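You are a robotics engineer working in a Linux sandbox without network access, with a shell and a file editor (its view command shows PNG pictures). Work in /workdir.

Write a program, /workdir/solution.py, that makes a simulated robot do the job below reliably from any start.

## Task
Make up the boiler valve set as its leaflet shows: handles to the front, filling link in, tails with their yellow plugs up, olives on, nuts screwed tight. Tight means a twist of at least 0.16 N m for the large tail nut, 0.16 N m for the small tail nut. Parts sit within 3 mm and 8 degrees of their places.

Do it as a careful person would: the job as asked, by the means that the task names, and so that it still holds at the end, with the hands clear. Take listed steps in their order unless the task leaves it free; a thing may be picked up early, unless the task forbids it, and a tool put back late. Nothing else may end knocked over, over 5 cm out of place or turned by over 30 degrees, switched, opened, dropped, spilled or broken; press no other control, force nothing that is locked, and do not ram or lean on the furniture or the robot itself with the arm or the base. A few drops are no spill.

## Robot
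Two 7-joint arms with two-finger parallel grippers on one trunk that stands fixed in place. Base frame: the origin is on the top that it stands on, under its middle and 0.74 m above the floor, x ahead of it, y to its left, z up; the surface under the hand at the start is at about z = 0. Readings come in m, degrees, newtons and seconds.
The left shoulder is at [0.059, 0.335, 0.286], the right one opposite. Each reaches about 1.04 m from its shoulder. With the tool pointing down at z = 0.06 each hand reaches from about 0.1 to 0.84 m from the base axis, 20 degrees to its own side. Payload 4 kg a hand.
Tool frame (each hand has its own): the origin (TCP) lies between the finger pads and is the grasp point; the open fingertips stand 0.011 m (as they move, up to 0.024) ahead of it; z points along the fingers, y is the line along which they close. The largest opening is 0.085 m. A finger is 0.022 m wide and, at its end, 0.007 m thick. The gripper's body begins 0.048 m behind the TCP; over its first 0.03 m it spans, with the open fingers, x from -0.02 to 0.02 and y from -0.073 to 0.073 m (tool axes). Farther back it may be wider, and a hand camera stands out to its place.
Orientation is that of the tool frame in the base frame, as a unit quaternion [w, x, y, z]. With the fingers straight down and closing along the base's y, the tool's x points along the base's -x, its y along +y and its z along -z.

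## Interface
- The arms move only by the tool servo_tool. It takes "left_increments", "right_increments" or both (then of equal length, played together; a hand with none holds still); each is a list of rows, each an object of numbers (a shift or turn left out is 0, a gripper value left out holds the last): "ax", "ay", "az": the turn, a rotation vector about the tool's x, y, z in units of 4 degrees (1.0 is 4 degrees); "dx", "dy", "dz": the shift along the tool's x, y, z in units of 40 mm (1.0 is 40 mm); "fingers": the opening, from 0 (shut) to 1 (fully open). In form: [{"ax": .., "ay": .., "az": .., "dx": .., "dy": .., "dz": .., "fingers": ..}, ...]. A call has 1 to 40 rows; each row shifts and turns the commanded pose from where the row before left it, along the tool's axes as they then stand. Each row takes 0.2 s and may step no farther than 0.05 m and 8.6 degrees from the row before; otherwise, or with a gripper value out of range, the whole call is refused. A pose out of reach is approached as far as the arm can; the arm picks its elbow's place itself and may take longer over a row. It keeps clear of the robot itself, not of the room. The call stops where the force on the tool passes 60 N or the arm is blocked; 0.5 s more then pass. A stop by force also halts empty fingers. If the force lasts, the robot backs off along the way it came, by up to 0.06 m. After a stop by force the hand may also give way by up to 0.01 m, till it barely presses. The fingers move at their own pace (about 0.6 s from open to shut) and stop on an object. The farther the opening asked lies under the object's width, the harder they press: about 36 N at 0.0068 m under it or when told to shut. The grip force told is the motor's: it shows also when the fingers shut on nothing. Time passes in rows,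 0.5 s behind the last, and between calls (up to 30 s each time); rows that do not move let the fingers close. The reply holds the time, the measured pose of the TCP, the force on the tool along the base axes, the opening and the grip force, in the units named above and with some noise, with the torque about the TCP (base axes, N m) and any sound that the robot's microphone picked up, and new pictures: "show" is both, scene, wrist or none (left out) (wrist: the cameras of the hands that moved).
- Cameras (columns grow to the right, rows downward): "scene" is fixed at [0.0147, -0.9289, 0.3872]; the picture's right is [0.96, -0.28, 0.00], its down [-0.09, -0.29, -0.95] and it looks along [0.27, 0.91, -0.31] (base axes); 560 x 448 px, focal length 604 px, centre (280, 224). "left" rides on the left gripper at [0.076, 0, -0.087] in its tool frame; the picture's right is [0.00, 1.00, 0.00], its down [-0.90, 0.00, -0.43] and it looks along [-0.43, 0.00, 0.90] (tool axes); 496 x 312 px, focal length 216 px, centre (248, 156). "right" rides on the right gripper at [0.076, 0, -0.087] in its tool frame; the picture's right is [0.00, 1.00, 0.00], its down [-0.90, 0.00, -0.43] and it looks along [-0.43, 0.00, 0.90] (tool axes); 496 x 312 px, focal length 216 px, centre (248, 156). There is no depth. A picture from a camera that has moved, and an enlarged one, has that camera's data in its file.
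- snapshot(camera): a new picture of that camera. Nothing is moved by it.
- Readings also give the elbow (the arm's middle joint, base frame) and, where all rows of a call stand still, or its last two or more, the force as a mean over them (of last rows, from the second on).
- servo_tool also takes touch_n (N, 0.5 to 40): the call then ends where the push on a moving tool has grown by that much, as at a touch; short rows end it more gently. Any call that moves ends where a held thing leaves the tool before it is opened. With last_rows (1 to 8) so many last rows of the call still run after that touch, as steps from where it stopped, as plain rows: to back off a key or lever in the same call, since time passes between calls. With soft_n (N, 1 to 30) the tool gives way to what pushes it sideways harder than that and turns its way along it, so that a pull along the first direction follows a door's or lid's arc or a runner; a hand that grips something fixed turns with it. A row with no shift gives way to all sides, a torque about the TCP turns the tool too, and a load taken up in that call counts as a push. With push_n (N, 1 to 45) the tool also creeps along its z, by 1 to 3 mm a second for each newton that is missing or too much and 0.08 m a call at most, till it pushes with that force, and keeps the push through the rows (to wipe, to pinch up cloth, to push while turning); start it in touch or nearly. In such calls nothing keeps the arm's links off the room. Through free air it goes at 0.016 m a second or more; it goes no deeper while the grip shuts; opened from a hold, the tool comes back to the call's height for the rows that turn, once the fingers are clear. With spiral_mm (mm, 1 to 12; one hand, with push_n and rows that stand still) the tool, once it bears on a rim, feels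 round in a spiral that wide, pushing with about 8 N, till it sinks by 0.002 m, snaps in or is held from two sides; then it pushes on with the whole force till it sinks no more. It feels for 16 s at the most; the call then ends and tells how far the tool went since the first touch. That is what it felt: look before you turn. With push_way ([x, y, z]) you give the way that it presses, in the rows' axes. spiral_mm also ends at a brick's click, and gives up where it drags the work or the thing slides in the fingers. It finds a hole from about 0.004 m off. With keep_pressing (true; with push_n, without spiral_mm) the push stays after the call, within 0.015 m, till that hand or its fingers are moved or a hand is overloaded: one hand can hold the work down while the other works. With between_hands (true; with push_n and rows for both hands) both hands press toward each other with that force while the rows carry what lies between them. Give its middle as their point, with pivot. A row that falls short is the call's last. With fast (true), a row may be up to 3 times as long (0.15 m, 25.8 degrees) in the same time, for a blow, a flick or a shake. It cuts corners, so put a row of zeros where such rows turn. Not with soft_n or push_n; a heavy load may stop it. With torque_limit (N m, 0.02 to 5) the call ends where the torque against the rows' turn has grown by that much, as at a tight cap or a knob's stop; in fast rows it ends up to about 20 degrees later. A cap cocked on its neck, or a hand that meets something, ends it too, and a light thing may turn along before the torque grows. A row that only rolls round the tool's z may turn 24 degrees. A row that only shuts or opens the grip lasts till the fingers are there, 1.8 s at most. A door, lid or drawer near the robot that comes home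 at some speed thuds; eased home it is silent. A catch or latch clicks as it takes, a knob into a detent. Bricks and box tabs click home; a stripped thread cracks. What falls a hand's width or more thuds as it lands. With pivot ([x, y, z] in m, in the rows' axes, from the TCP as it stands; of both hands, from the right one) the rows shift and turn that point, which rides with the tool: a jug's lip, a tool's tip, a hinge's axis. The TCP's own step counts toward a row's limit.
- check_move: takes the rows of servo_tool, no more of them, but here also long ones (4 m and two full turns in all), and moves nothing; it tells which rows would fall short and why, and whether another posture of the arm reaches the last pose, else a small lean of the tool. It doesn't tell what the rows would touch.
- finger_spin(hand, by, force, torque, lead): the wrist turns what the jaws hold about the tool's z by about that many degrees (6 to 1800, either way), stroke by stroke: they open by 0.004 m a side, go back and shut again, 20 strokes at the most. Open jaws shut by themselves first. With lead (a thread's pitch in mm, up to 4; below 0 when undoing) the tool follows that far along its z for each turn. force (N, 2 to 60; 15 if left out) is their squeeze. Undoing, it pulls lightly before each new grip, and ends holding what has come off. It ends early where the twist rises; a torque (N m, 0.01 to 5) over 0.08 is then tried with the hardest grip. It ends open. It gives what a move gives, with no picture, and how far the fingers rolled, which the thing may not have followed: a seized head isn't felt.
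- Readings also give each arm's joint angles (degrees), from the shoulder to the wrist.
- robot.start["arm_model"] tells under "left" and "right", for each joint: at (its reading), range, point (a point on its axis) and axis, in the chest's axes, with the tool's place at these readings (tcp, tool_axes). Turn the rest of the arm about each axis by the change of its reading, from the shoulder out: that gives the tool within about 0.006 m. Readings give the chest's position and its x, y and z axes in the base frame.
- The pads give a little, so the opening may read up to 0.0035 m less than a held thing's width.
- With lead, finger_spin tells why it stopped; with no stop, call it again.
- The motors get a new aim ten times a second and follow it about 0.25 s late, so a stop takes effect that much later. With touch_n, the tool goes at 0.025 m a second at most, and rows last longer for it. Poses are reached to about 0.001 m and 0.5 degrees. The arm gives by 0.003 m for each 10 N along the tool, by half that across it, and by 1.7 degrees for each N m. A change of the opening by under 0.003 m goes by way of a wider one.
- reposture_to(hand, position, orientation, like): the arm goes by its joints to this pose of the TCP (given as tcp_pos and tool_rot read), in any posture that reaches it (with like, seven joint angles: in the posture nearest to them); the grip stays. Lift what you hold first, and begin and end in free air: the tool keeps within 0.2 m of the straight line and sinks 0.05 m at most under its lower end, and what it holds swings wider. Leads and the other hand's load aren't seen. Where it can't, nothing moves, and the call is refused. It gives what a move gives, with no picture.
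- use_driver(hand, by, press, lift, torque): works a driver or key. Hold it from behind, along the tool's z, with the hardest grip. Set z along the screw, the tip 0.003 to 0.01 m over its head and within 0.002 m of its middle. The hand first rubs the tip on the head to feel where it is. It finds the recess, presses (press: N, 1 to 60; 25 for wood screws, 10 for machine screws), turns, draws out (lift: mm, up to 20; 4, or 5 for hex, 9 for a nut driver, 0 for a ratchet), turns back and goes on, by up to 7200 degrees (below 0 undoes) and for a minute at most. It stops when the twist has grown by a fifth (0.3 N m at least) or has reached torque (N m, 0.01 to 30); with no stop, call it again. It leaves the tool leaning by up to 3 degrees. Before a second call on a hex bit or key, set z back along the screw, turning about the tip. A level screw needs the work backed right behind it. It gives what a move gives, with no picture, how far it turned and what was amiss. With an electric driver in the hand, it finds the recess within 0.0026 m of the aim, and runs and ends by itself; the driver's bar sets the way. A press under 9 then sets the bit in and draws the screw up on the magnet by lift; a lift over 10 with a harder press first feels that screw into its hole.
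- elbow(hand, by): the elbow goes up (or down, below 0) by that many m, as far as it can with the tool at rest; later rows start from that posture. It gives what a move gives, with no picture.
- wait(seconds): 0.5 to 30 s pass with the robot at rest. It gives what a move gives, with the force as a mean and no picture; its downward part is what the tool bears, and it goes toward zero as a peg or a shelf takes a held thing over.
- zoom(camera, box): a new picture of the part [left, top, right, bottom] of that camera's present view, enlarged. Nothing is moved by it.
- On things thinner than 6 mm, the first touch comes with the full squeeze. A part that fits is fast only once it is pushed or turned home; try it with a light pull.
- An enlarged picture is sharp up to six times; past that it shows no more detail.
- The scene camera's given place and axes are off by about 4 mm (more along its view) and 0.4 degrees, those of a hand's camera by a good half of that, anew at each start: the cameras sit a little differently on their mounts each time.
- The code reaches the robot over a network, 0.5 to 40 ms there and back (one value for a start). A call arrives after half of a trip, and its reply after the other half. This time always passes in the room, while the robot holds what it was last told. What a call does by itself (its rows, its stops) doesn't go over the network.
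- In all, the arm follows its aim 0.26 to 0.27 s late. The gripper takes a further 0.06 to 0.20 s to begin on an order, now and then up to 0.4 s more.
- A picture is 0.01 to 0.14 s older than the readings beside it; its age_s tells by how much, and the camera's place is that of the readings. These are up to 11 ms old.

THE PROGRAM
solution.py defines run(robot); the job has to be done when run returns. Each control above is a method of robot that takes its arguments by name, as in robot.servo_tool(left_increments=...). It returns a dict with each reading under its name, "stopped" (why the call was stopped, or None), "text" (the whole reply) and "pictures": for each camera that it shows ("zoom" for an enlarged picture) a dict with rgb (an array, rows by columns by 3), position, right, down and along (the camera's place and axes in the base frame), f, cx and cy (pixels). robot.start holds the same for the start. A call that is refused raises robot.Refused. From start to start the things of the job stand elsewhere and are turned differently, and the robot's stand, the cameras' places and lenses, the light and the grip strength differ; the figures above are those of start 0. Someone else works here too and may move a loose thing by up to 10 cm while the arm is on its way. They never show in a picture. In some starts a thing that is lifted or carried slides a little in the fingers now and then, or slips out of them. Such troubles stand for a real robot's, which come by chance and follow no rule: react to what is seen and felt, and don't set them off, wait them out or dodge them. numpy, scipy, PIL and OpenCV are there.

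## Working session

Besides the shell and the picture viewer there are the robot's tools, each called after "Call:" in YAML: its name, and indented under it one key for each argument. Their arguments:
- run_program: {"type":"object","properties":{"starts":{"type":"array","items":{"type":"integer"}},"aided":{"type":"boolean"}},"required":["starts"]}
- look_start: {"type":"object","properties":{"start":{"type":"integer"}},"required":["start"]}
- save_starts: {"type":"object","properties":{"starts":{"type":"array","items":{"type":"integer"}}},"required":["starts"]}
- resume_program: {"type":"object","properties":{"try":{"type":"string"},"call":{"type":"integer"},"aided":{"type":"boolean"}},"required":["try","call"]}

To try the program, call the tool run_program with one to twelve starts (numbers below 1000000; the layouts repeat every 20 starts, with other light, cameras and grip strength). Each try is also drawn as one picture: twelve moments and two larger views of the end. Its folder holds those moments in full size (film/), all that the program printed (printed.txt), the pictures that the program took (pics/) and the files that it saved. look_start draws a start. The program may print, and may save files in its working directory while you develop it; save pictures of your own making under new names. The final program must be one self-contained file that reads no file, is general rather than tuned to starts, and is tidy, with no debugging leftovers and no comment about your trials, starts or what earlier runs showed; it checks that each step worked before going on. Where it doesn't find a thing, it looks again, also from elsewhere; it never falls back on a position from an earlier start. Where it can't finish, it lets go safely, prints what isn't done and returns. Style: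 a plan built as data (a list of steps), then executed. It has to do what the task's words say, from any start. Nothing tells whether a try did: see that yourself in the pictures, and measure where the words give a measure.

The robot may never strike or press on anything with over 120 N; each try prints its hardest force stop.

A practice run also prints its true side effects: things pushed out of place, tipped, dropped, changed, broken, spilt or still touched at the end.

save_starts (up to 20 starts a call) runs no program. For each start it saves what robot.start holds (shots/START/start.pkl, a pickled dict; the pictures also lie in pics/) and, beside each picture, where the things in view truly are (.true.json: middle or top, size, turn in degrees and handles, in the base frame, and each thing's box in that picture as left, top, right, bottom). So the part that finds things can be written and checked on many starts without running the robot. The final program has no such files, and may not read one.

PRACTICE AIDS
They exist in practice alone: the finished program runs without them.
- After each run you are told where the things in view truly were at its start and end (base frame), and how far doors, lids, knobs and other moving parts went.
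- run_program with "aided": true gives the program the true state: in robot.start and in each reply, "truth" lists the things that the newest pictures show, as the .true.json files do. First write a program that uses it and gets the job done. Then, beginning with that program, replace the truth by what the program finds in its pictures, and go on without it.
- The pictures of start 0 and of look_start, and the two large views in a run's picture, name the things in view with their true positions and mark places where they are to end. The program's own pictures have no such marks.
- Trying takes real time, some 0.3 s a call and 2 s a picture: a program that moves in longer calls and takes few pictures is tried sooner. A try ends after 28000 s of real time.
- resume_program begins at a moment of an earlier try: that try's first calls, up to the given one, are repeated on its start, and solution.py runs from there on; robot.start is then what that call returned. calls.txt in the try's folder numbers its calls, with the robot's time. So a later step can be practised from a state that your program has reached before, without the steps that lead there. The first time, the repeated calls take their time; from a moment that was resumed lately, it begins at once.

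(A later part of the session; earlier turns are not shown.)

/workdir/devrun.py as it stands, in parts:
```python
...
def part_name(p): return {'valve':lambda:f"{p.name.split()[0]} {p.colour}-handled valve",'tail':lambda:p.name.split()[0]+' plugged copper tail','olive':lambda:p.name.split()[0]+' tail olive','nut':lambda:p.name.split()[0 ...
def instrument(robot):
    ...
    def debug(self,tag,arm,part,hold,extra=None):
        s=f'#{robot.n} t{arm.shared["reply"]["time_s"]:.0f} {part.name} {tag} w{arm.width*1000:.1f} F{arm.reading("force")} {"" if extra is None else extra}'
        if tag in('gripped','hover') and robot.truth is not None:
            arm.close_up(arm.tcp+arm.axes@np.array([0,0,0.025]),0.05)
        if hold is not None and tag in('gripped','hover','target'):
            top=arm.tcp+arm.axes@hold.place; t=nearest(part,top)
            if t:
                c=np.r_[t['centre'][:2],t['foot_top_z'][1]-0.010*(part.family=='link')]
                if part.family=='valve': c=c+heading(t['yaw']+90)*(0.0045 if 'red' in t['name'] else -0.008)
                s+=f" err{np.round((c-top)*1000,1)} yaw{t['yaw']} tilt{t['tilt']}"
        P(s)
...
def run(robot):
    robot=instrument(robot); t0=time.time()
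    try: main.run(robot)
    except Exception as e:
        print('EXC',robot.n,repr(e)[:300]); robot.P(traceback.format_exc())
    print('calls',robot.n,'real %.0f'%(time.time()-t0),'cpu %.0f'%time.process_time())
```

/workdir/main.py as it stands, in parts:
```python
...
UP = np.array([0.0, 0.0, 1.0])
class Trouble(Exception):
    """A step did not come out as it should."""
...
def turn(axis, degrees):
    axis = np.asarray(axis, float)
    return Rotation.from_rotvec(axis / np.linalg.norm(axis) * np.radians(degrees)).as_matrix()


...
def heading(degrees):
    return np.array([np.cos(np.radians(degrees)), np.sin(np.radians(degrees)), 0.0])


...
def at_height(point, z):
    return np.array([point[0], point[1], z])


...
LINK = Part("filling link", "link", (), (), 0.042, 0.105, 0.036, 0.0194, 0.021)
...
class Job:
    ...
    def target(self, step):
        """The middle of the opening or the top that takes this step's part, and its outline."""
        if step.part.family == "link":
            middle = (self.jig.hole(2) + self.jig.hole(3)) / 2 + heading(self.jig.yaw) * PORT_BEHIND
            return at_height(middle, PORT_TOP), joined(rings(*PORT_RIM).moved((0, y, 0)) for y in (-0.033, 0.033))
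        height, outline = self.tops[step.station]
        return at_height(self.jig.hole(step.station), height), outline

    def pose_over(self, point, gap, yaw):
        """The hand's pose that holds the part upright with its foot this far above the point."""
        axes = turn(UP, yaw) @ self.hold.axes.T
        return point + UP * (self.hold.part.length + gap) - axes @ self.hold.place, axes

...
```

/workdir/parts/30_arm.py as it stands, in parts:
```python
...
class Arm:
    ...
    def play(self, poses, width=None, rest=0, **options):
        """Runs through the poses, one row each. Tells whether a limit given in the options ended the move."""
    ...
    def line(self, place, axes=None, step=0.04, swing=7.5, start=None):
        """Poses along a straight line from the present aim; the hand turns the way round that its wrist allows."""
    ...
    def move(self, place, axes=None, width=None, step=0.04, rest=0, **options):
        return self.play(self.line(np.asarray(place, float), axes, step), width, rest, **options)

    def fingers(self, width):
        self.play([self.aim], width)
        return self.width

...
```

```bash
cd /workdir && cat t16.py && cat exp.py rec.py build.py && python3 build.py && OMP_NUM_THREADS=1 python3 t16.py 2>&1 | tail -40
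```

```text
"""offline: are all nominal grips, looks and carries within reach and room in every layout?"""
from exp import *
from devrun import part_name
import glob,re,types
jigs={}
for f in sorted(glob.glob('runs/0[23]*_start*/dbg.txt')):
    n=int(re.search(r'start(\d+)',f).group(1))%20; s=open(f).read()
    P=[re.search(k+r' valve target.*?array\(\[([^]]*)\]',s) for k in('large red','large blue')]
    if all(P):
        a,b=[np.array(eval(m.group(1)))/1000 for m in P]; jigs[n]=Jig((a+b)/2,bearing(a-b)-90)
print(len(jigs),np.round([j.yaw for j in jigs.values()],1))
for n,jig in sorted(jigs.items()):
    st=pickle.load(open(f'shots/{n}/start.pkl','rb')); job=Job(types.SimpleNamespace(start=st)); job.jig=jig; job.origin=jig.middle
    T=[t for f in glob.glob(f'shots/{n}/pics/*.true.json') for t in json.load(open(f))['things']]
    out=[]
    for step in PLAN:
        p=step.part; arm=job.left if p.family=='valve' else job.right; worst=(1,0,0)
        for t in T:
            if t['name']!=part_name(p): continue
            top=np.r_[t['centre'][:2],p.waiting]; yaw=t['yaw']+90
            if p.family=='valve': top=top+heading(yaw)*(0.0045 if p.colour=='red' else -0.008)
            g=job.usual_grip(arm,p,top,yaw); g0=job.usual_grip(arm,p,top,yaw if p is LINK else 0)
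            if g is None or g0 is None: print('NONE',n,p.name,top); continue
            r=min(job.room(g.place,g.axes,p.width+0.012),job.room(top-g0.axes@LOOK_POINT,g0.axes,p.width+0.02))
            job.hold=Hold(p,g.axes.T@(top-g.place),g.axes.T@turn(UP,yaw if p.family in('valve','link') else bearing(g.axes[:,0])))
            clear=0.14 if p.tall else max(0.115,*(h for h,_ in job.tops))+0.012
            y=jig.yaw+90*(p.family=='nut'); place,axes=job.pose_over(at_height(job.target(step)[0]-heading(y)*0.04,clear),0,y)
            path=arm.line(place,axes,0.015,start=(at_height(g.place,place[2]),g.axes)); c=min(job.room(*q,p.width) for q in path); job.hold=None
            worst=min(worst,(r,c,np.degrees(np.arcsin(g.axes[2,0]))))
            if c<-MM: print('raise',n,p.name,round(c*1000,1))
        out.append(worst)
        if p.tall: job.tops[step.station]=(p.fitted,None)
    o=np.array(out); print(n,'room %.0f'%(o[:,0].min()*1000),PLAN[o[:,0].argmin()],'pitch',o[:,2].min().round(),o[:,2].max().round())
import sys; sys.path.insert(0,'/workdir')
from main import *
from rec import *
import json
np.set_printoptions(precision=2,suppress=True,linewidth=170)
def swing(a,p,y0,y1,pitch=0):
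    n=max(1,int(np.ceil(abs(y1-y0)/90))); p0=a.aim[0]; poses=[]; s=a.aim
    for i in range(1,n+1):
        poses+=a.line(p0+(p-p0)*i/n,down(y0+(y1-y0)*i/n,pitch*i/n),start=s); s=poses[-1]
    a.play(poses,rest=1)
def setup(robot):
    robot=Rec(robot); sh={'reply':robot.start}; L=Arm(robot,'left',sh); R=Arm(robot,'right',sh)
    m,jig=pickle.load(open('/workdir/cal0.pkl','rb')); L.mount=m['l']; R.mount=m['r']
    return robot,L,R,jig
def over(a,p,R,z=0.2,**k):
    a.move(at_height(a.aim[0],max(z,a.aim[0][2]))); a.move(at_height(p,z),R,**k)
def say(a,tag,ref=None):
    p,R=a.pose(); print(tag,(p-(0 if ref is None else ref))*1000,'F',a.reading('force'),'T',a.reading('ft_torque'),'w',a.width*1000,a.shared['reply']['stopped'] or '')
def side(robot,P,half,name):
    p=robot.start['pictures'].get('scene') or pickle.load(open('/workdir/shots/0/start.pkl','rb'))['pictures']['scene']
    d=P-p['position']; u=p['cx']+p['f']*(d@p['right'])/(d@p['along']); v=p['cy']+p['f']*(d@p['down'])/(d@p['along'])
    r=robot.zoom(camera='scene',box=[int(u-half),int(v-half*0.8),int(u+half),int(v+half*0.8)]); Image.fromarray(r['pictures']['zoom']['rgb']).save(name+'.png')
def draw(v,o,place,axes=np.eye(3),scale=2,im=None,col=(0,255,0)):
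    im=cv2.resize(np.clip(v.rgb,0,255).astype(np.uint8),None,fx=scale,fy=scale,interpolation=cv2.INTER_CUBIC) if im is None else im
    for u in v.project(place+o.points@axes.T)*scale: cv2.circle(im,(int(u[0]),int(u[1])),1,col,-1)
    return im
def profile(v,c,lo=0.003,hi=0.019):
    E=edge_field(v.rgb,1.0); rs=np.arange(lo,hi,0.00005); s=np.array([agreement(v,E,c+circle(r).points,circle(r).ways).mean() for r in rs])
    return ' '.join('%.2f:%.2f'%(rs[i]*1000,s[i]) for i in range(1,len(s)-1) if s[i]>s[i-1] and s[i]>=s[i+1] and s[i]>0.3)
def lean_for(a,p,yaw,least=0.268):
    for pitch in range(0,-50,-2):
        if np.linalg.norm(p-down(yaw,pitch)[:,2]*(WRIST_BACK+0.02)-a.shoulder)>least: return pitch
def tru(robot,*names):
    for t in robot.truth:
        if any(n in t['name'] for n in names): print('   ',t['name'],t['centre'],t['yaw'],t['tilt'],t['foot_top_z'])
"""dev: recording proxy + helpers"""
import pickle, os, numpy as np, main
from PIL import Image
VERB=[1]
def fill(start):
    import re
    n=int(re.search(r'start(\d+)',os.getcwd()).group(1))%20
    base=pickle.load(open(f'/workdir/shots/{n}/start.pkl','rb')); d=dict(start)
    d['pictures']={**base['pictures'],**(start.get('pictures') or {})}; d.setdefault('arm_model',base['arm_model']); return d
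class Rec:
    def __init__(s,robot):
        s._r=robot; s.start=fill(robot.start); s.Refused=robot.Refused; s.n=0; s.truth=robot.start.get('truth'); s.log=open('log.txt','w')
    def __getattr__(s,name):
        def f(**kw):
            r=getattr(s._r,name)(**kw); s.n+=1
            if r.get('truth'): s.truth=r['truth']
            h=kw.get('hand') or ('left' if 'left_increments' in kw else 'right' if 'right_increments' in kw else None)
            o={k:v for k,v in kw.items() if 'increments' not in k}
            if h and 'time_s' in r:
                rows=kw.get(h+'_increments',[])
                s.log.write(f"#{s.n} {r['time_s']} {name[:6]} {h[0]} n{len(rows)} {o if o else ''} p{np.round(np.array(r[h+'_tcp_pos'])*1000,1).tolist()} q{r[h+'_tool_rot']} F{r[h+'_force']} T{r[h+'_ft_torque']} w{r[h+'_width']*1000:.1f} g{r[h+'_gripper_force']} J{[round(a) for a in r[h+'_joint angles']]} {r['stopped'] or ''} {({k:v for k,v in r.items() if not k.startswith(('left','right','chest','stopped in')) and k not in ('stopped','text','time_s','pictures','truth','taken')} or '')}\n")
            else: s.log.write(f"#{s.n} {name} {o}\n")
            if any(w in (r.get('text') or '') for w in('reach','short','commanded')) and not r.get('stopped'): open('text.txt','a').write(f"#{s.n} {r['text']}\n")
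            s.log.flush(); s.last=r
            return r
        return f
def keep(view,name):
    os.makedirs('v',exist_ok=True)
    d=dict(view.__dict__); d['rgb']=view.rgb.astype(np.uint8); pickle.dump(d,open(f'v/{name}.pkl','wb')); Image.fromarray(d['rgb']).save(f'v/{name}.png'); return view
def load(path):
    v=main.View.__new__(main.View); v.__dict__.update(pickle.load(open(path,'rb'))); v.rgb=v.rgb.astype(np.float32); return v
def show(ims,path,cols=4,scale=1,labels=None):
    import cv2
    ims=[np.clip(i,0,255).astype(np.uint8) for i in ims]; ims=[np.dstack([i]*3) if i.ndim==2 else i for i in ims]
    if scale!=1: ims=[cv2.resize(i,None,fx=scale,fy=scale,interpolation=cv2.INTER_AREA if scale<1 else cv2.INTER_CUBIC) for i in ims]
    h=max(i.shape[0] for i in ims); w=max(i.shape[1] for i in ims); M=np.zeros((h*((len(ims)+cols-1)//cols),w*cols,3),np.uint8)
    for k,i in enumerate(ims):
        M[k//cols*h:k//cols*h+i.shape[0],k%cols*w:k%cols*w+i.shape[1]]=i
        if labels: cv2.putText(M,str(labels[k]),(k%cols*w+2,k//cols*h+11),0,0.4,(0,255,255),1)
    Image.fromarray(M).save(path)
import glob
src=''.join(open(f).read() for f in sorted(glob.glob('/workdir/parts/*.py')))
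open('/workdir/main.py','w').write(src)
19 [ 0.   0.  -0.1  0.1 -0.  -0.  -0.  -0.2  0.   0.1  0.  -0.   0.1  0.1  0.1 -0.   0.  -0.1  0.1]
0 room 15 small blue valve at place 3 pitch -20.0 0.0
1 room 27 small nut at place 2 pitch -22.0 0.0
2 room 7 small blue valve at place 3 pitch -16.0 0.0
3 room 7 small tail at place 2 pitch -4.0 0.0
4 room 28 small blue valve at place 3 pitch -22.0 2.0
5 room 13 small tail at place 2 pitch -6.0 4.0
6 room 18 small tail at place 2 pitch -8.0 0.0
7 room 14 small blue valve at place 3 pitch -28.0 6.0
8 room 18 small tail at place 2 pitch -26.0 2.0
9 room 26 small blue valve at place 3 pitch -18.0 0.0
10 room 26 small blue valve at place 3 pitch -20.0 0.0
12 room 33 large nut at place 1 pitch -18.0 0.0
13 room 8 small tail at place 2 pitch -8.0 0.0
14 room 39 small blue valve at place 3 pitch -18.0 0.0
15 room 36 small olive at place 2 pitch -16.0 0.0
16 room 38 large nut at place 1 pitch -16.0 0.0
17 room 29 small nut at place 2 pitch -26.0 0.0
18 room 18 small blue valve at place 3 pitch -10.0 10.0
19 room 26 small blue valve at place 3 pitch -24.0 0.0
```

```bash
cd /workdir && cat > stress.py <<'EOF'
"""dev: the whole job; the last part of each stage is dropped several times on its way"""
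from devrun import *
import re
class Enough(Exception): pass
def run(robot):
    n=int(re.search(r'start(\d+)',os.getcwd()).group(1)); rng=np.random.default_rng(n)
    from stressplan import counts, LIMIT, ODD
    left=dict(counts(n)); robot=instrument(robot); t0=time.time()
    P=main.PLAN; victims={}
    for fam in left:
        idx=[i for i,s in enumerate(P) if s.part.family==fam]; k=int(rng.choice(idx)); s=P.pop(k); P.insert(idx[-1],s); victims[fam]=s
    carry,out,dbg,sight=main.Job.carry,main.Job.carry_out,main.Job.debug,main.Job.sight_target
    def state(part):
        return [(np.round(np.array(t['centre'])*1000).astype(int).tolist(),t['tilt']) for t in robot.truth if t['name']==part_name(part)]
    notes=[]; cur={}
    def debug(self,tag,arm,part,hold,extra=None):
        dbg(self,tag,arm,part,hold,extra)
        if tag in('strays','rescue','sag','confirm'): robot.P('      truth',state(part))
        if tag=='rescue' and cur: cur['r']+=1
        if tag=='strays' and cur and 'tilt' not in cur:
            s=[x for x in state(part) if x[0][2]<75]
            if s: cur['tilt']=max(x[1] for x in s)
        if robot.n>LIMIT: raise Enough()
    def close(res):
        if cur: notes.append(f"{cur['tag']}@{cur['n']}+{robot.n-cur['n']}/t{cur.get('tilt','-')}/r{cur['r']}{res}"); cur.clear()
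    def sight_target(self,arm,step):
        p=step.part; close('')
        if victims.get(p.family) is step and left[p.family]>0:
            left[p.family]-=1
            clear=0.14 if p.tall else max(0.115,*(h for h,_ in self.tops))+0.012
            yaw=self.jig.yaw+90*(p.family=='nut')
            place,axes=self.pose_over(at_height(self.target(step)[0]-heading(yaw)*0.04,clear),0,yaw)
            lift=arm.line(at_height(arm.aim[0],place[2]),step=0.02); across=arm.line(place,axes,start=lift[-1])
            odd=rng.random()<ODD; early=rng.random()<0.5
            poses=lift[:rng.integers(1,len(lift)+1)] if early else lift+across[:1+int(rng.uniform(0,0.85)*len(across))]
            arm.play(poses)
            if odd:
                arm.move(arm.aim[0]+UP*0.02)
                tilt=rng.uniform(8,25) if p.length>0.03 else rng.uniform(20,45)
                arm.move(arm.aim[0],arm.aim[1]@turn((1,0,0) if p.family=='link' else (0,1,0),-tilt if p.tall else tilt))
            arm.play([(arm.aim[0]+UP*0.005,arm.aim[1])],p.width+0.005,rest=3); arm.move(arm.aim[0]+UP*0.02); arm.fingers(0)
            tag=''.join(w[0] for w in p.name.split())+('o' if odd else 'p')+('L' if early else 'X')
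            robot.P('DROP',robot.n,p.name,tag,np.round(arm.tcp*1000)); cur.update(tag=tag,n=robot.n,r=0)
            raise Trouble('dropped')
        return sight(self,arm,step)
    dead=set(); passes={}
    def carry_out(self,step,thorough):
        if step.station in dead or (step.part is LINK and 3 in dead): return True
        ok=out(self,step,thorough); passes[step]=passes.get(step,0)+1
        if not ok and passes[step]==3:
            close('!FAIL'); notes.append('DEAD:'+str(step)); robot.P('DEAD',step)
            if step.part.tall: dead.add(step.station)
            return True
        return ok
    main.Job.debug=debug; main.print=robot.P
    if left:
        main.Job.sight_target=sight_target; main.Job.carry_out=carry_out; main.ATTEMPTS=10
        main.Job.tighten=lambda self,arm,part,top,yaw: arm.move(at_height(top,0.205),step=0.02)
    try: main.run(robot)
    except Exception as e:
        close('?'); print('EXC',robot.n,repr(e)[:200]); robot.P(traceback.format_exc())
    print(*notes,'calls',robot.n,'real %.0f'%(time.time()-t0),'cpu %.0f'%time.process_time())
EOF
cat > stressplan.py <<'EOF'
LIMIT=1500
ODD=0.5
def counts(n):
    if n%12==0: return {}
    return [dict(valve=4,tail=1,olive=2,nut=2),dict(valve=1,link=2,tail=2,olive=2,nut=3),dict(valve=2,link=1,olive=4,nut=4)][n%3]
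EOF
sed -i "s/if hold is not None and tag in('gripped','hover','target'):/if hold is not None and tag in('gripped','hover','target','sag'):/" devrun.py
cat > solution.py <<'EOF'
import sys; sys.path.insert(0,'/workdir')
from stress import run
EOF
python3 -c "import stress" && cp -r parts tmp/parts_033; df -h /workdir | tail -1
```

```text
/dev/vda        252G   11G   72G  13% /
```

Call:
run_program:
  starts: [64,65,66,67,68,69,70,71,72,73,74,75]
  aided: true

```text
start 64: the program ran to its end; ended at 2383 s after 1505 calls; force stops 0; side effects: none; picture: runs/033_start64/film.png
truly, at the start (base frame, m): large red-handled valve middle [0.335, 0.383, 0.049], turned -86.0 degrees; large plugged copper tail middle [0.364, -0.374, 0.051], turned -91.0 degrees; large tail olive middle [0.209, -0.37, 0.028], turned -91.0 degrees; small red-handled valve middle [0.342, 0.269, 0.049], turned -86.0 degrees; small plugged copper tail middle [0.368, -0.188, 0.051], turned -91.0 degrees; small tail olive middle [0.213, -0.184, 0.029], turned -91.0 degrees; small blue-handled valve middle [0.445, 0.276, 0.049], turned -86.0 degrees; small plugged copper tail middle [0.367, -0.25, 0.051], turned -91.0 degrees; small tail olive middle [0.212, -0.246, 0.029], turned -91.0 degrees; large blue-handled valve middle [0.437, 0.39, 0.049], turned -86.0 degrees; large plugged copper tail middle [0.366, -0.312, 0.051], turned -91.0 degrees; large tail olive middle [0.211, -0.308, 0.028], turned -91.0 degrees; filling link middle [0.259, 0.318, 0.029], turned -86.0 degrees; large tail nut middle [0.302, -0.389, 0.026], turned 63.0 degrees; small tail nut middle [0.295, -0.194, 0.026], turned 76.0 degrees; small tail nut middle [0.287, -0.248, 0.026], turned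 -91.0 degrees
truly, at the end (base frame, m): large red-handled valve middle [0.33, 0.128, 0.06], turned -90.0 degrees; large plugged copper tail middle [0.336, 0.129, 0.135], turned -91.0 degrees; large tail olive middle [0.209, -0.37, 0.028], turned -91.0 degrees; small red-handled valve middle [0.33, 0.062, 0.06], turned -90.0 degrees; small plugged copper tail middle [0.335, 0.062, 0.135], turned -91.0 degrees; small tail olive middle [0.213, -0.184, 0.029], turned -91.0 degrees; small blue-handled valve middle [0.343, -0.004, 0.06], turned -91.0 degrees; small plugged copper tail middle [0.335, -0.004, 0.135], turned -91.0 degrees; small tail olive middle [0.212, -0.246, 0.029], turned -91.0 degrees; large blue-handled valve middle [0.343, -0.07, 0.06], turned -90.0 degrees; large plugged copper tail middle [0.576, -0.396, 0.011], turned 0.0 degrees; large tail olive middle [0.211, -0.308, 0.028], turned -91.0 degrees; filling link middle [0.287, 0.226, 0.023], turned -83.0 degrees; large tail nut middle [0.302, -0.389, 0.026], turned 63.0 degrees; small tail nut middle [0.295, -0.194, 0.026], turned 76.0 degrees; small tail nut middle [0.287, -0.248, 0.026], turned -91.0 degrees
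EXC 1505 Enough()
sbvoL@155+203/t119/r2 flpX@408+468/t62/r0!FAIL DEAD:filling link at place 3 ltoL@1016+489/t72/r9? calls 1505 real 3031 cpu 526

start 65: the program ran to its end; ended at 2191 s after 1502 calls; force stops 19, the hardest at 70 N; side effects: none; picture: runs/033_start65/film.png
truly, at the start (base frame, m): large red-handled valve middle [0.345, 0.382, 0.049], turned -96.0 degrees; large plugged copper tail middle [0.451, -0.431, 0.051], turned -87.0 degrees; small red-handled valve middle [0.334, 0.267, 0.049], turned -96.0 degrees; small plugged copper tail middle [0.44, -0.245, 0.051], turned -87.0 degrees; small tail olive middle [0.285, -0.254, 0.029], turned -87.0 degrees; small blue-handled valve middle [0.437, 0.257, 0.049], turned -96.0 degrees; small plugged copper tail middle [0.444, -0.307, 0.051], turned -87.0 degrees; small tail olive middle [0.289, -0.316, 0.029], turned -87.0 degrees; large blue-handled valve middle [0.447, 0.372, 0.049], turned -96.0 degrees; large plugged copper tail middle [0.447, -0.369, 0.051], turned -87.0 degrees; filling link middle [0.26, 0.33, 0.029], turned -96.0 degrees; large tail nut middle [0.356, -0.436, 0.026], turned -52.0 degrees; small tail nut middle [0.36, -0.25, 0.026], turned -87.0 degrees; small tail nut middle [0.364, -0.312, 0.026], turned -87.0 degrees; large tail nut middle [0.367, -0.374, 0.026], turned -87.0 degrees; valve jig middle [0.335, -0.02, 0.028], turned -90.0 degrees
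truly, at the end (base frame, m): large red-handled valve middle [0.33, 0.078, 0.06], turned -90.0 degrees; large plugged copper tail middle [0.335, -0.118, 0.135], turned -96.0 degrees; large tail olive middle [0.335, -0.118, 0.107], turned -92.0 degrees; small red-handled valve middle [0.33, 0.013, 0.06], turned -90.0 degrees; small plugged copper tail middle [0.335, 0.013, 0.135], turned -87.0 degrees; small tail olive middle [0.335, 0.012, 0.107], turned -89.0 degrees; small blue-handled valve middle [0.344, -0.053, 0.06], turned -90.0 degrees; small plugged copper tail middle [0.335, -0.053, 0.135], turned -86.0 degrees; small tail olive middle [0.335, -0.053, 0.107], turned -90.0 degrees; large blue-handled valve middle [0.342, -0.119, 0.06], turned -92.0 degrees; large plugged copper tail middle [0.335, 0.079, 0.135], turned -87.0 degrees; large tail olive middle [0.25, -0.089, 0.004], turned 83.0 degrees; filling link middle [0.368, -0.086, 0.092], turned -91.0 degrees; large tail nut middle [0.357, -0.435, 0.026], turned -53.0 degrees; small tail nut middle [0.363, -0.25, 0.026], turned -87.0 degrees; small tail nut middle [0.366, -0.311, 0.026], turned -87.0 degrees
EXC 1502 Enough()
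lrvoL@158+154/t98/r2 lrvpL@316+95/t95/r1 floL@461+21/t-/r0 looX@790+42/t0/r0 lopX@836+38/t180/r0 lopL@878+37/t180/r0 lopL@919+583/t0/r0? calls 1502 real 2854 cpu 308

start 66: the program ran to its end; ended at 1939 s after 1512 calls; force stops 0; side effects: none; picture: runs/033_start66/film.png
truly, at the start (base frame, m): large red-handled valve middle [0.378, 0.284, 0.049], turned -89.0 degrees; large plugged copper tail middle [0.434, -0.527, 0.051], turned -90.0 degrees; large tail olive middle [0.279, -0.525, 0.028], turned -90.0 degrees; small red-handled valve middle [0.38, 0.169, 0.049], turned -89.0 degrees; small plugged copper tail middle [0.435, -0.341, 0.051], turned -90.0 degrees; small tail olive middle [0.28, -0.339, 0.029], turned -90.0 degrees; small blue-handled valve middle [0.483, 0.171, 0.049], turned -89.0 degrees; small plugged copper tail middle [0.435, -0.403, 0.051], turned -90.0 degrees; small tail olive middle [0.28, -0.401, 0.029], turned -90.0 degrees; large blue-handled valve middle [0.48, 0.286, 0.049], turned -89.0 degrees; large plugged copper tail middle [0.435, -0.465, 0.051], turned -90.0 degrees; large tail olive middle [0.28, -0.463, 0.028], turned -90.0 degrees; filling link middle [0.299, 0.223, 0.029], turned -89.0 degrees; large tail nut middle [0.354, -0.526, 0.026], turned -90.0 degrees; small tail nut middle [0.337, -0.342, 0.026], turned 93.0 degrees; small tail nut middle [0.355, -0.402, 0.026], turned -90.0 degrees
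truly, at the end (base frame, m): large red-handled valve middle [0.33, -0.021, 0.06], turned -89.0 degrees; large plugged copper tail middle [0.335, -0.021, 0.135], turned -90.0 degrees; small red-handled valve middle [0.33, -0.087, 0.06], turned -90.0 degrees; small plugged copper tail middle [0.335, -0.154, 0.135], turned -89.0 degrees; small blue-handled valve middle [0.343, -0.154, 0.06], turned -90.0 degrees; small plugged copper tail middle [0.336, -0.087, 0.135], turned -91.0 degrees; large blue-handled valve middle [0.703, 0.223, 0.017], turned -112.0 degrees; large plugged copper tail middle [0.578, -0.521, 0.028], turned -105.0 degrees; large tail olive middle [0.384, -0.525, 0.028], turned -82.0 degrees; filling link middle [0.299, 0.223, 0.029], turned -89.0 degrees; large tail nut middle [0.464, -0.575, 0.026], turned -83.0 degrees; small tail nut middle [0.335, -0.087, 0.111], turned -149.0 degrees; small tail nut middle [0.669, -0.521, 0.012], turned -51.0 degrees; large tail nut middle [0.335, -0.021, 0.111], turned 30.0 degrees; blue t-shirt middle [0.522, -0.804, 0.03], its own corners (two of the hem, then the upper outer ends) [[0.608, -0.945, 0.006], [0.597, -0.779, 0.014], [0.556, -0.906, 0.061], [0.596, -0.887, 0.011]], the middle of its top edge [0.628, -0.645, 0.022], 18% lying open; tail board middle [0.454, -0.484, 0.016], turned -82.0 degrees
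EXC 1512 Enough()
lbvoX@158+481/t55/r1!FAIL DEAD:large blue valve at place 4 sooL@871+152/t180/r0 sopX@1027+72/t180/r0 snpL@1213+28/t-/r0 snoL@1247+265/t180/r2? calls 1512 real 2417 cpu 159

start 67: the program ran to its end; ended at 2255 s after 1502 calls; force stops 0; side effects: vs cold nut is still touched; picture: runs/033_start67/film.png
truly, at the start (base frame, m): large red-handled valve middle [0.353, 0.388, 0.049], turned -94.0 degrees; large plugged copper tail middle [0.337, -0.39, 0.051], turned -104.0 degrees; large tail olive middle [0.186, -0.353, 0.028], turned -104.0 degrees; small red-handled valve middle [0.344, 0.273, 0.049], turned -94.0 degrees; small plugged copper tail middle [0.381, -0.209, 0.051], turned -104.0 degrees; small tail olive middle [0.231, -0.172, 0.029], turned -104.0 degrees; small blue-handled valve middle [0.447, 0.265, 0.049], turned -94.0 degrees; small plugged copper tail middle [0.366, -0.27, 0.051], turned -104.0 degrees; large blue-handled valve middle [0.455, 0.38, 0.049], turned -94.0 degrees; large plugged copper tail middle [0.352, -0.33, 0.051], turned -104.0 degrees; large tail olive middle [0.201, -0.293, 0.028], turned -104.0 degrees; filling link middle [0.269, 0.334, 0.029], turned -94.0 degrees; large tail nut middle [0.259, -0.371, 0.026], turned -104.0 degrees; small tail nut middle [0.304, -0.19, 0.026], turned -104.0 degrees; small tail nut middle [0.278, -0.247, 0.026], turned 177.0 degrees; large tail nut middle [0.274, -0.311, 0.026], turned -104.0 degrees
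truly, at the end (base frame, m): large red-handled valve middle [0.33, 0.129, 0.06], turned -90.0 degrees; large plugged copper tail middle [0.335, -0.07, 0.135], turned -106.0 degrees; small red-handled valve middle [0.33, 0.064, 0.06], turned -90.0 degrees; small plugged copper tail middle [0.335, -0.004, 0.135], turned -106.0 degrees; small tail olive middle [0.282, -0.162, 0.021], turned -44.0 degrees; small blue-handled valve middle [0.343, -0.004, 0.06], turned -90.0 degrees; small plugged copper tail middle [0.251, 0.022, 0.013], turned -87.0 degrees; small tail olive middle [0.335, -0.003, 0.107], turned -104.0 degrees; large blue-handled valve middle [0.342, -0.069, 0.06], turned -89.0 degrees; filling link middle [0.368, -0.036, 0.092], turned -89.0 degrees; large tail nut middle [0.262, -0.37, 0.026], turned -104.0 degrees; small tail nut middle [0.306, -0.19, 0.026], turned -104.0 degrees; small tail nut middle [0.335, -0.004, 0.195], turned -90.0 degrees; large tail nut middle [0.276, -0.31, 0.026], turned -104.0 degrees; valve jig middle [0.335, 0.03, 0.028], turned -90.0 degrees; valve set leaflet middle [0.605, -0.029, 0.133], turned -88.0 degrees
EXC 1501 Enough()
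lbvpL@156+107/t90/r1 floL@316+175/t85/r2 floX@497+96/t85/r1 stpX@762+523/t98/r1!FAIL DEAD:small tail at place 2 sopL@1389+27/t-/r0 sooL@1422+30/t-/r0 calls 1501 real 3076 cpu 475

start 68: the program ran to its end; ended at 825 s after 730 calls; force stops 0; side effects: none; picture: runs/033_start68/film.png
truly, at the start (base frame, m): large red-handled valve middle [0.264, 0.413, 0.049], turned -74.0 degrees; large plugged copper tail middle [0.345, -0.393, 0.051], turned -102.0 degrees; large tail olive middle [0.194, -0.36, 0.028], turned -102.0 degrees; small red-handled valve middle [0.294, 0.302, 0.049], turned -74.0 degrees; small plugged copper tail middle [0.384, -0.211, 0.051], turned -102.0 degrees; small tail olive middle [0.233, -0.178, 0.029], turned -102.0 degrees; small blue-handled valve middle [0.394, 0.33, 0.049], turned -74.0 degrees; small plugged copper tail middle [0.371, -0.271, 0.051], turned -102.0 degrees; small tail olive middle [0.22, -0.239, 0.029], turned -102.0 degrees; large blue-handled valve middle [0.362, 0.44, 0.049], turned -74.0 degrees; large plugged copper tail middle [0.358, -0.332, 0.051], turned -102.0 degrees; large tail olive middle [0.207, -0.3, 0.028], turned -102.0 degrees; filling link middle [0.203, 0.334, 0.029], turned -74.0 degrees; large tail nut middle [0.267, -0.376, 0.026], turned -102.0 degrees; small tail nut middle [0.306, -0.194, 0.026], turned -102.0 degrees; small tail nut middle [0.281, -0.254, 0.026], turned -27.0 degrees
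truly, at the end (base frame, m): large red-handled valve middle [0.28, 0.13, 0.06], turned -91.0 degrees; large plugged copper tail middle [0.345, -0.393, 0.051], turned -102.0 degrees; large tail olive middle [0.194, -0.36, 0.028], turned -102.0 degrees; small red-handled valve middle [0.195, 0.021, 0.018], turned 144.0 degrees; small plugged copper tail middle [0.384, -0.211, 0.051], turned -102.0 degrees; small tail olive middle [0.233, -0.178, 0.029], turned -102.0 degrees; small blue-handled valve middle [0.294, -0.003, 0.06], turned -90.0 degrees; small plugged copper tail middle [0.371, -0.271, 0.051], turned -102.0 degrees; small tail olive middle [0.22, -0.239, 0.029], turned -102.0 degrees; large blue-handled valve middle [0.293, -0.07, 0.06], turned -90.0 degrees; large plugged copper tail middle [0.358, -0.332, 0.051], turned -102.0 degrees; large tail olive middle [0.207, -0.3, 0.028], turned -102.0 degrees; filling link middle [0.203, 0.334, 0.029], turned -74.0 degrees; large tail nut middle [0.267, -0.376, 0.026], turned -102.0 degrees; small tail nut middle [0.306, -0.194, 0.026], turned -102.0 degrees; small tail nut middle [0.281, -0.254, 0.026], turned -27.0 degrees
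srvpX@161+266/t96/r3!FAIL DEAD:small red valve at place 2 DEAD:filling link at place 3 DEAD:large tail at place 1 DEAD:small tail at place 3 DEAD:large tail at place 4 calls 728 real 841 cpu 38

start 69: the program ran to its end; ended at 2054 s after 1504 calls; force stops 0; side effects: none; picture: runs/033_start69/film.png
truly, at the start (base frame, m): large red-handled valve middle [0.334, 0.285, 0.049], turned -93.0 degrees; large plugged copper tail middle [0.369, -0.484, 0.051], turned -99.0 degrees; large tail olive middle [0.216, -0.46, 0.028], turned -99.0 degrees; small red-handled valve middle [0.327, 0.17, 0.049], turned -93.0 degrees; small plugged copper tail middle [0.398, -0.3, 0.051], turned -99.0 degrees; small tail olive middle [0.245, -0.276, 0.029], turned -99.0 degrees; small blue-handled valve middle [0.43, 0.164, 0.049], turned -93.0 degrees; small plugged copper tail middle [0.388, -0.362, 0.051], turned -99.0 degrees; large blue-handled valve middle [0.436, 0.279, 0.049], turned -93.0 degrees; large plugged copper tail middle [0.379, -0.423, 0.051], turned -99.0 degrees; large tail olive middle [0.226, -0.399, 0.028], turned -99.0 degrees; filling link middle [0.251, 0.23, 0.029], turned -93.0 degrees; large tail nut middle [0.29, -0.472, 0.026], turned -99.0 degrees; small tail nut middle [0.319, -0.288, 0.026], turned -99.0 degrees; small tail nut middle [0.309, -0.349, 0.026], turned -99.0 degrees; large tail nut middle [0.3, -0.41, 0.026], turned -99.0 degrees
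truly, at the end (base frame, m): large red-handled valve middle [0.33, 0.029, 0.06], turned -90.0 degrees; large plugged copper tail middle [0.336, 0.03, 0.135], turned -99.0 degrees; small red-handled valve middle [0.33, -0.037, 0.06], turned -90.0 degrees; small plugged copper tail middle [0.335, -0.037, 0.135], turned -99.0 degrees; small tail olive middle [0.282, -0.139, 0.012], turned -107.0 degrees; small blue-handled valve middle [0.343, -0.102, 0.06], turned -90.0 degrees; small plugged copper tail middle [0.335, -0.102, 0.135], turned 79.0 degrees; large blue-handled valve middle [0.342, -0.169, 0.06], turned -88.0 degrees; large plugged copper tail middle [0.335, -0.169, 0.135], turned -94.0 degrees; large tail olive middle [0.335, -0.169, 0.107], turned -92.0 degrees; filling link middle [0.369, -0.136, 0.092], turned -90.0 degrees; large tail nut middle [0.292, -0.471, 0.026], turned -99.0 degrees; small tail nut middle [0.321, -0.288, 0.026], turned -99.0 degrees; small tail nut middle [0.312, -0.349, 0.026], turned -99.0 degrees; large tail nut middle [0.302, -0.41, 0.026], turned -99.0 degrees; tail board middle [0.304, -0.379, 0.016], turned -99.0 degrees
EXC 1504 Enough()
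lrvpX@179+135/t98/r1 lrvpX@377+145/t66/r2 lrvoX@528+192/t95/r3 lrvpX@724+145/t95/r2 stpX@1059+194/t99/r2 sopL@1426+24/t-/r0 sopX@1454+50/t0/r0? calls 1504 real 2493 cpu 190

start 70: the program ran to its end; ended at 2144 s after 1505 calls; force stops 0; side effects: vs cold tail is still touched; picture: runs/033_start70/film.png
truly, at the start (base frame, m): large red-handled valve middle [0.288, 0.329, 0.049], turned -84.0 degrees; large plugged copper tail middle [0.346, -0.442, 0.051], turned -87.0 degrees; large tail olive middle [0.191, -0.449, 0.028], turned -87.0 degrees; small red-handled valve middle [0.301, 0.214, 0.049], turned -84.0 degrees; small plugged copper tail middle [0.337, -0.256, 0.051], turned -87.0 degrees; small blue-handled valve middle [0.403, 0.226, 0.049], turned -84.0 degrees; small plugged copper tail middle [0.34, -0.318, 0.051], turned -87.0 degrees; large blue-handled valve middle [0.39, 0.34, 0.049], turned -84.0 degrees; large plugged copper tail middle [0.343, -0.38, 0.051], turned -87.0 degrees; large tail olive middle [0.188, -0.387, 0.028], turned -87.0 degrees; filling link middle [0.215, 0.26, 0.029], turned -84.0 degrees; large tail nut middle [0.266, -0.446, 0.026], turned -87.0 degrees; small tail nut middle [0.257, -0.26, 0.026], turned -87.0 degrees; small tail nut middle [0.26, -0.322, 0.026], turned -87.0 degrees; large tail nut middle [0.263, -0.384, 0.026], turned -87.0 degrees; valve set leaflet middle [0.57, -0.022, 0.133], turned -90.0 degrees
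truly, at the end (base frame, m): large red-handled valve middle [0.28, 0.079, 0.06], turned -91.0 degrees; large plugged copper tail middle [0.285, 0.078, 0.135], turned -88.0 degrees; large tail olive middle [0.191, -0.449, 0.028], turned -87.0 degrees; small red-handled valve middle [0.28, 0.014, 0.06], turned -90.0 degrees; small plugged copper tail middle [0.285, -0.052, 0.135], turned -87.0 degrees; small blue-handled valve middle [0.293, -0.053, 0.06], turned -89.0 degrees; small plugged copper tail middle [0.527, -0.454, 0.007], turned 180.0 degrees; large blue-handled valve middle [0.293, -0.118, 0.06], turned -90.0 degrees; large tail olive middle [0.188, -0.387, 0.028], turned -87.0 degrees; filling link middle [0.319, -0.085, 0.092], turned 90.0 degrees; large tail nut middle [0.266, -0.446, 0.026], turned -87.0 degrees; small tail nut middle [0.257, -0.26, 0.026], turned -87.0 degrees; small tail nut middle [0.26, -0.322, 0.026], turned -87.0 degrees; large tail nut middle [0.263, -0.384, 0.026], turned -87.0 degrees; blue t-shirt middle [0.47, -0.696, 0.03], its own corners (two of the hem, then the upper outer ends) [[0.555, -0.837, 0.006], [0.545, -0.671, 0.014], [0.503, -0.797, 0.061], [0.543, -0.779, 0.011]], the middle of its top edge [0.577, -0.538, 0.022], 18% lying open; tail board middle [0.262, -0.353, 0.016], turned -87.0 degrees
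EXC 1504 Enough()
sbvoX@162+93/t90/r1 floL@299+24/t-/r0 floL@329+163/t85/r2 stoL@653+851/t105/r18? calls 1504 real 2573 cpu 206

start 71: the program ran to its end; ended at 2491 s after 1508 calls; force stops 0; side effects: vs back olive is still touched; picture: runs/033_start71/film.png
truly, at the start (base frame, m): large red-handled valve middle [0.282, 0.428, 0.049], turned -88.0 degrees; large plugged copper tail middle [0.35, -0.347, 0.051], turned -95.0 degrees; large tail olive middle [0.196, -0.332, 0.028], turned -95.0 degrees; small red-handled valve middle [0.286, 0.313, 0.049], turned -88.0 degrees; small plugged copper tail middle [0.368, -0.162, 0.051], turned -95.0 degrees; small tail olive middle [0.213, -0.147, 0.029], turned -95.0 degrees; small blue-handled valve middle [0.389, 0.316, 0.049], turned -88.0 degrees; small plugged copper tail middle [0.362, -0.223, 0.051], turned -95.0 degrees; large blue-handled valve middle [0.385, 0.431, 0.049], turned -88.0 degrees; large plugged copper tail middle [0.356, -0.285, 0.051], turned -95.0 degrees; large tail olive middle [0.202, -0.271, 0.028], turned -95.0 degrees; filling link middle [0.204, 0.365, 0.029], turned -88.0 degrees; large tail nut middle [0.271, -0.339, 0.026], turned -95.0 degrees; small tail nut middle [0.288, -0.154, 0.026], turned -95.0 degrees; small tail nut middle [0.3, -0.225, 0.026], turned 135.0 degrees; large tail nut middle [0.277, -0.278, 0.026], turned -95.0 degrees
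truly, at the end (base frame, m): large red-handled valve middle [0.28, 0.179, 0.06], turned -91.0 degrees; large plugged copper tail middle [0.285, 0.179, 0.135], turned -95.0 degrees; large tail olive middle [0.285, 0.18, 0.107], turned -95.0 degrees; small red-handled valve middle [0.28, 0.112, 0.06], turned -90.0 degrees; small plugged copper tail middle [0.285, 0.113, 0.135], turned -95.0 degrees; small tail olive middle [0.284, 0.046, 0.107], turned -92.0 degrees; small blue-handled valve middle [0.293, 0.047, 0.06], turned -90.0 degrees; small plugged copper tail middle [0.285, 0.046, 0.135], turned -93.0 degrees; small tail olive middle [0.205, -0.208, 0.029], turned -97.0 degrees; large blue-handled valve middle [0.292, -0.019, 0.06], turned -89.0 degrees; large plugged copper tail middle [0.285, -0.019, 0.135], turned -95.0 degrees; large tail olive middle [0.284, -0.019, 0.188], turned -95.0 degrees; filling link middle [0.213, 0.216, 0.011], turned -136.0 degrees; large tail nut middle [0.27, -0.338, 0.026], turned -95.0 degrees; small tail nut middle [0.29, -0.154, 0.026], turned -95.0 degrees; small tail nut middle [0.298, -0.225, 0.026], turned 135.0 degrees
EXC 1507 Enough()
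lbvpX@168+76/t0/r0 lbvoX@250+90/t55/r1 floX@392+854/t95/r12!FAIL DEAD:filling link at place 3 calls 1507 real 3454 cpu 672

start 72: the program ran to its end; ended at 1682 s after 1205 calls; force stops 0; side effects: none; picture: runs/033_start72/film.png
truly, at the start (base frame, m): large red-handled valve middle [0.384, 0.347, 0.049], turned -89.0 degrees; large plugged copper tail middle [0.395, -0.489, 0.051], turned -88.0 degrees; large tail olive middle [0.24, -0.495, 0.028], turned -88.0 degrees; small red-handled valve middle [0.386, 0.232, 0.049], turned -89.0 degrees; small plugged copper tail middle [0.388, -0.303, 0.051], turned -88.0 degrees; small tail olive middle [0.233, -0.309, 0.029], turned -88.0 degrees; small blue-handled valve middle [0.489, 0.234, 0.049], turned -89.0 degrees; small plugged copper tail middle [0.39, -0.365, 0.051], turned -88.0 degrees; small tail olive middle [0.235, -0.371, 0.029], turned -88.0 degrees; large blue-handled valve middle [0.486, 0.349, 0.049], turned -89.0 degrees; large plugged copper tail middle [0.392, -0.427, 0.051], turned -88.0 degrees; large tail olive middle [0.238, -0.433, 0.028], turned -88.0 degrees; filling link middle [0.305, 0.286, 0.029], turned -89.0 degrees; large tail nut middle [0.3, -0.509, 0.026], turned -1.0 degrees; small tail nut middle [0.289, -0.315, 0.026], turned -143.0 degrees; small tail nut middle [0.31, -0.368, 0.026], turned -88.0 degrees
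truly, at the end (base frame, m): large red-handled valve middle [0.33, 0.029, 0.06], turned -92.0 degrees; large plugged copper tail middle [0.335, 0.028, 0.135], turned -144.0 degrees; small red-handled valve middle [0.33, -0.036, 0.06], turned -93.0 degrees; small plugged copper tail middle [0.335, -0.037, 0.135], turned 139.0 degrees; small blue-handled valve middle [0.343, -0.104, 0.06], turned -92.0 degrees; small plugged copper tail middle [0.335, -0.103, 0.135], turned -38.0 degrees; large blue-handled valve middle [0.342, -0.17, 0.06], turned -92.0 degrees; large plugged copper tail middle [0.335, -0.169, 0.135], turned 86.0 degrees; large tail olive middle [0.335, -0.169, 0.107], turned -92.0 degrees; filling link middle [0.368, -0.137, 0.092], turned -90.0 degrees; large tail nut middle [0.335, 0.029, 0.104], turned 139.0 degrees; small tail nut middle [0.335, -0.037, 0.104], turned -41.0 degrees; small tail nut middle [0.335, -0.103, 0.104], turned 20.0 degrees; large tail nut middle [0.335, -0.169, 0.104], turned 36.0 degrees; tail board middle [0.31, -0.398, 0.016], turned -88.0 degrees; blue t-shirt middle [0.52, -0.745, 0.03], its own corners (two of the hem, then the upper outer ends) [[0.605, -0.886, 0.006], [0.595, -0.72, 0.014], [0.553, -0.846, 0.061], [0.593, -0.828, 0.011]], the middle of its top edge [0.627, -0.587, 0.022], 18% lying open
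calls 1205 real 2701 cpu 138

start 73: the program ran to its end; ended at 2674 s after 1517 calls; force stops 0; side effects: none; picture: runs/033_start73/film.png
truly, at the start (base frame, m): large red-handled valve middle [0.324, 0.381, 0.049], turned -80.0 degrees; large plugged copper tail middle [0.437, -0.423, 0.051], turned -95.0 degrees; large tail olive middle [0.282, -0.409, 0.028], turned -95.0 degrees; small red-handled valve middle [0.344, 0.267, 0.049], turned -80.0 degrees; small plugged copper tail middle [0.453, -0.237, 0.051], turned -95.0 degrees; small tail olive middle [0.299, -0.224, 0.029], turned -95.0 degrees; small blue-handled valve middle [0.445, 0.285, 0.049], turned -80.0 degrees; small plugged copper tail middle [0.448, -0.299, 0.051], turned -95.0 degrees; small tail olive middle [0.293, -0.285, 0.029], turned -95.0 degrees; large blue-handled valve middle [0.425, 0.398, 0.049], turned -80.0 degrees; large plugged copper tail middle [0.442, -0.361, 0.051], turned -95.0 degrees; large tail olive middle [0.288, -0.347, 0.028], turned -95.0 degrees; filling link middle [0.255, 0.308, 0.029], turned -80.0 degrees; large tail nut middle [0.357, -0.416, 0.026], turned -95.0 degrees; small tail nut middle [0.374, -0.23, 0.026], turned -95.0 degrees; small tail nut middle [0.368, -0.292, 0.026], turned -95.0 degrees
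truly, at the end (base frame, m): large red-handled valve middle [0.33, 0.079, 0.06], turned -90.0 degrees; large plugged copper tail middle [0.567, -0.394, 0.011], turned -180.0 degrees; large tail olive middle [0.282, -0.409, 0.028], turned -95.0 degrees; small tail olive middle [0.299, -0.224, 0.029], turned -95.0 degrees; small blue-handled valve middle [0.344, -0.053, 0.06], turned -90.0 degrees; small plugged copper tail middle [0.508, -0.32, 0.019], turned -133.0 degrees; small tail olive middle [0.293, -0.285, 0.029], turned -95.0 degrees; large blue-handled valve middle [0.343, -0.119, 0.06], turned -90.0 degrees; large tail olive middle [0.288, -0.347, 0.028], turned -95.0 degrees; filling link middle [0.25, 0.128, 0.012], turned 155.0 degrees; large tail nut middle [0.357, -0.416, 0.026], turned -95.0 degrees; small tail nut middle [0.374, -0.23, 0.026], turned -95.0 degrees; small tail nut middle [0.368, -0.292, 0.026], turned -95.0 degrees; large tail nut middle [0.363, -0.354, 0.026], turned -95.0 degrees; blue t-shirt middle [0.52, -0.695, 0.03], its own corners (two of the hem, then the upper outer ends) [[0.605, -0.836, 0.006], [0.595, -0.67, 0.014], [0.553, -0.796, 0.061], [0.593, -0.778, 0.011]], the middle of its top edge [0.627, -0.537, 0.022], 18% lying open; tail board middle [0.365, -0.323, 0.016], turned -95.0 degrees
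EXC 1517 Enough()
floX@282+994/t91/r12!FAIL DEAD:filling link at place 3 stpL@1412+105/t90/r1? calls 1517 real 3482 cpu 700

start 74: the program ran to its end; ended at 2507 s after 1504 calls; force stops 0; side effects: none; picture: runs/033_start74/film.png
truly, at the start (base frame, m): large red-handled valve middle [0.333, 0.251, 0.049], turned -88.0 degrees; large plugged copper tail middle [0.387, -0.544, 0.051], turned -89.0 degrees; large tail olive middle [0.232, -0.548, 0.028], turned -89.0 degrees; small red-handled valve middle [0.337, 0.136, 0.049], turned -88.0 degrees; small plugged copper tail middle [0.382, -0.358, 0.051], turned -89.0 degrees; small tail olive middle [0.227, -0.362, 0.029], turned -89.0 degrees; small blue-handled valve middle [0.44, 0.14, 0.049], turned -88.0 degrees; small plugged copper tail middle [0.384, -0.42, 0.051], turned -89.0 degrees; small tail olive middle [0.229, -0.424, 0.029], turned -89.0 degrees; large blue-handled valve middle [0.435, 0.255, 0.049], turned -88.0 degrees; large plugged copper tail middle [0.385, -0.482, 0.051], turned -89.0 degrees; large tail olive middle [0.23, -0.486, 0.028], turned -89.0 degrees; filling link middle [0.255, 0.189, 0.029], turned -88.0 degrees; large tail nut middle [0.307, -0.546, 0.026], turned -89.0 degrees; small tail nut middle [0.302, -0.36, 0.026], turned -89.0 degrees; small tail nut middle [0.304, -0.422, 0.026], turned -89.0 degrees
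truly, at the end (base frame, m): large red-handled valve middle [0.33, -0.021, 0.06], turned -92.0 degrees; large plugged copper tail middle [0.387, -0.544, 0.051], turned -89.0 degrees; large tail olive middle [0.232, -0.548, 0.028], turned -89.0 degrees; small red-handled valve middle [0.33, -0.086, 0.06], turned -92.0 degrees; small plugged copper tail middle [0.382, -0.358, 0.051], turned -89.0 degrees; small tail olive middle [0.227, -0.362, 0.029], turned -89.0 degrees; small blue-handled valve middle [0.343, -0.153, 0.06], turned -87.0 degrees; small plugged copper tail middle [0.384, -0.42, 0.051], turned -89.0 degrees; small tail olive middle [0.229, -0.424, 0.029], turned -89.0 degrees; large blue-handled valve middle [0.343, -0.219, 0.06], turned -90.0 degrees; large plugged copper tail middle [0.385, -0.482, 0.051], turned -89.0 degrees; large tail olive middle [0.23, -0.486, 0.028], turned -89.0 degrees; filling link middle [0.269, -0.132, 0.015], turned 6.0 degrees; large tail nut middle [0.307, -0.546, 0.026], turned -89.0 degrees; small tail nut middle [0.302, -0.36, 0.026], turned -89.0 degrees; small tail nut middle [0.304, -0.422, 0.026], turned -89.0 degrees
EXC 1504 Enough()
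lrvpX@162+89/t0/r0 lrvpL@255+146/t72/r2 flpX@513+991/t75/r16? calls 1504 real 3141 cpu 548

start 75: the program ran to its end; ended at 2048 s after 1505 calls; force stops 0; side effects: none; picture: runs/033_start75/film.png
truly, at the start (base frame, m): large red-handled valve middle [0.336, 0.315, 0.049], turned -87.0 degrees; large plugged copper tail middle [0.38, -0.482, 0.051], turned -99.0 degrees; large tail olive middle [0.227, -0.458, 0.028], turned -99.0 degrees; small red-handled valve middle [0.342, 0.2, 0.049], turned -87.0 degrees; small plugged copper tail middle [0.41, -0.299, 0.051], turned -99.0 degrees; small tail olive middle [0.257, -0.274, 0.029], turned -99.0 degrees; small blue-handled valve middle [0.446, 0.206, 0.049], turned -87.0 degrees; small plugged copper tail middle [0.4, -0.36, 0.051], turned -99.0 degrees; small tail olive middle [0.247, -0.335, 0.029], turned -99.0 degrees; large blue-handled valve middle [0.438, 0.321, 0.049], turned -87.0 degrees; large plugged copper tail middle [0.39, -0.421, 0.051], turned -99.0 degrees; large tail olive middle [0.237, -0.396, 0.028], turned -99.0 degrees; filling link middle [0.26, 0.251, 0.029], turned -87.0 degrees; large tail nut middle [0.301, -0.469, 0.026], turned -99.0 degrees; small tail nut middle [0.314, -0.297, 0.026], turned 149.0 degrees; small tail nut middle [0.321, -0.347, 0.026], turned -99.0 degrees
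truly, at the end (base frame, m): large red-handled valve middle [0.33, 0.028, 0.06], turned -89.0 degrees; large plugged copper tail middle [0.315, -0.133, 0.134], turned -104.0 degrees; large tail olive middle [0.554, -0.464, 0.004], turned -98.0 degrees; small red-handled valve middle [0.33, -0.038, 0.06], turned -90.0 degrees; small plugged copper tail middle [0.335, -0.038, 0.135], turned -99.0 degrees; small tail olive middle [0.258, -0.273, 0.029], turned -99.0 degrees; small blue-handled valve middle [0.27, -0.071, 0.032], turned -82.0 degrees; small plugged copper tail middle [0.4, -0.359, 0.051], turned -99.0 degrees; large blue-handled valve middle [0.34, -0.163, 0.067], turned -92.0 degrees; large plugged copper tail middle [0.335, 0.028, 0.135], turned -81.0 degrees; filling link middle [0.26, 0.251, 0.029], turned -87.0 degrees; large tail nut middle [0.302, -0.469, 0.026], turned -99.0 degrees; small tail nut middle [0.315, -0.297, 0.026], turned 148.0 degrees; small tail nut middle [0.369, -0.367, 0.026], turned -98.0 degrees; large tail nut middle [0.312, -0.407, 0.026], turned -99.0 degrees; valve jig middle [0.335, -0.07, 0.028], turned -90.0 degrees
EXC 1505 Enough()
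sbvpX@160+414/t83/r0!FAIL DEAD:small blue valve at place 3 ltpX@663+388/t90/r1 lopL@1255+41/t-/r0 lopL@1300+47/t-/r0 calls 1505 real 2691 cpu 346
```

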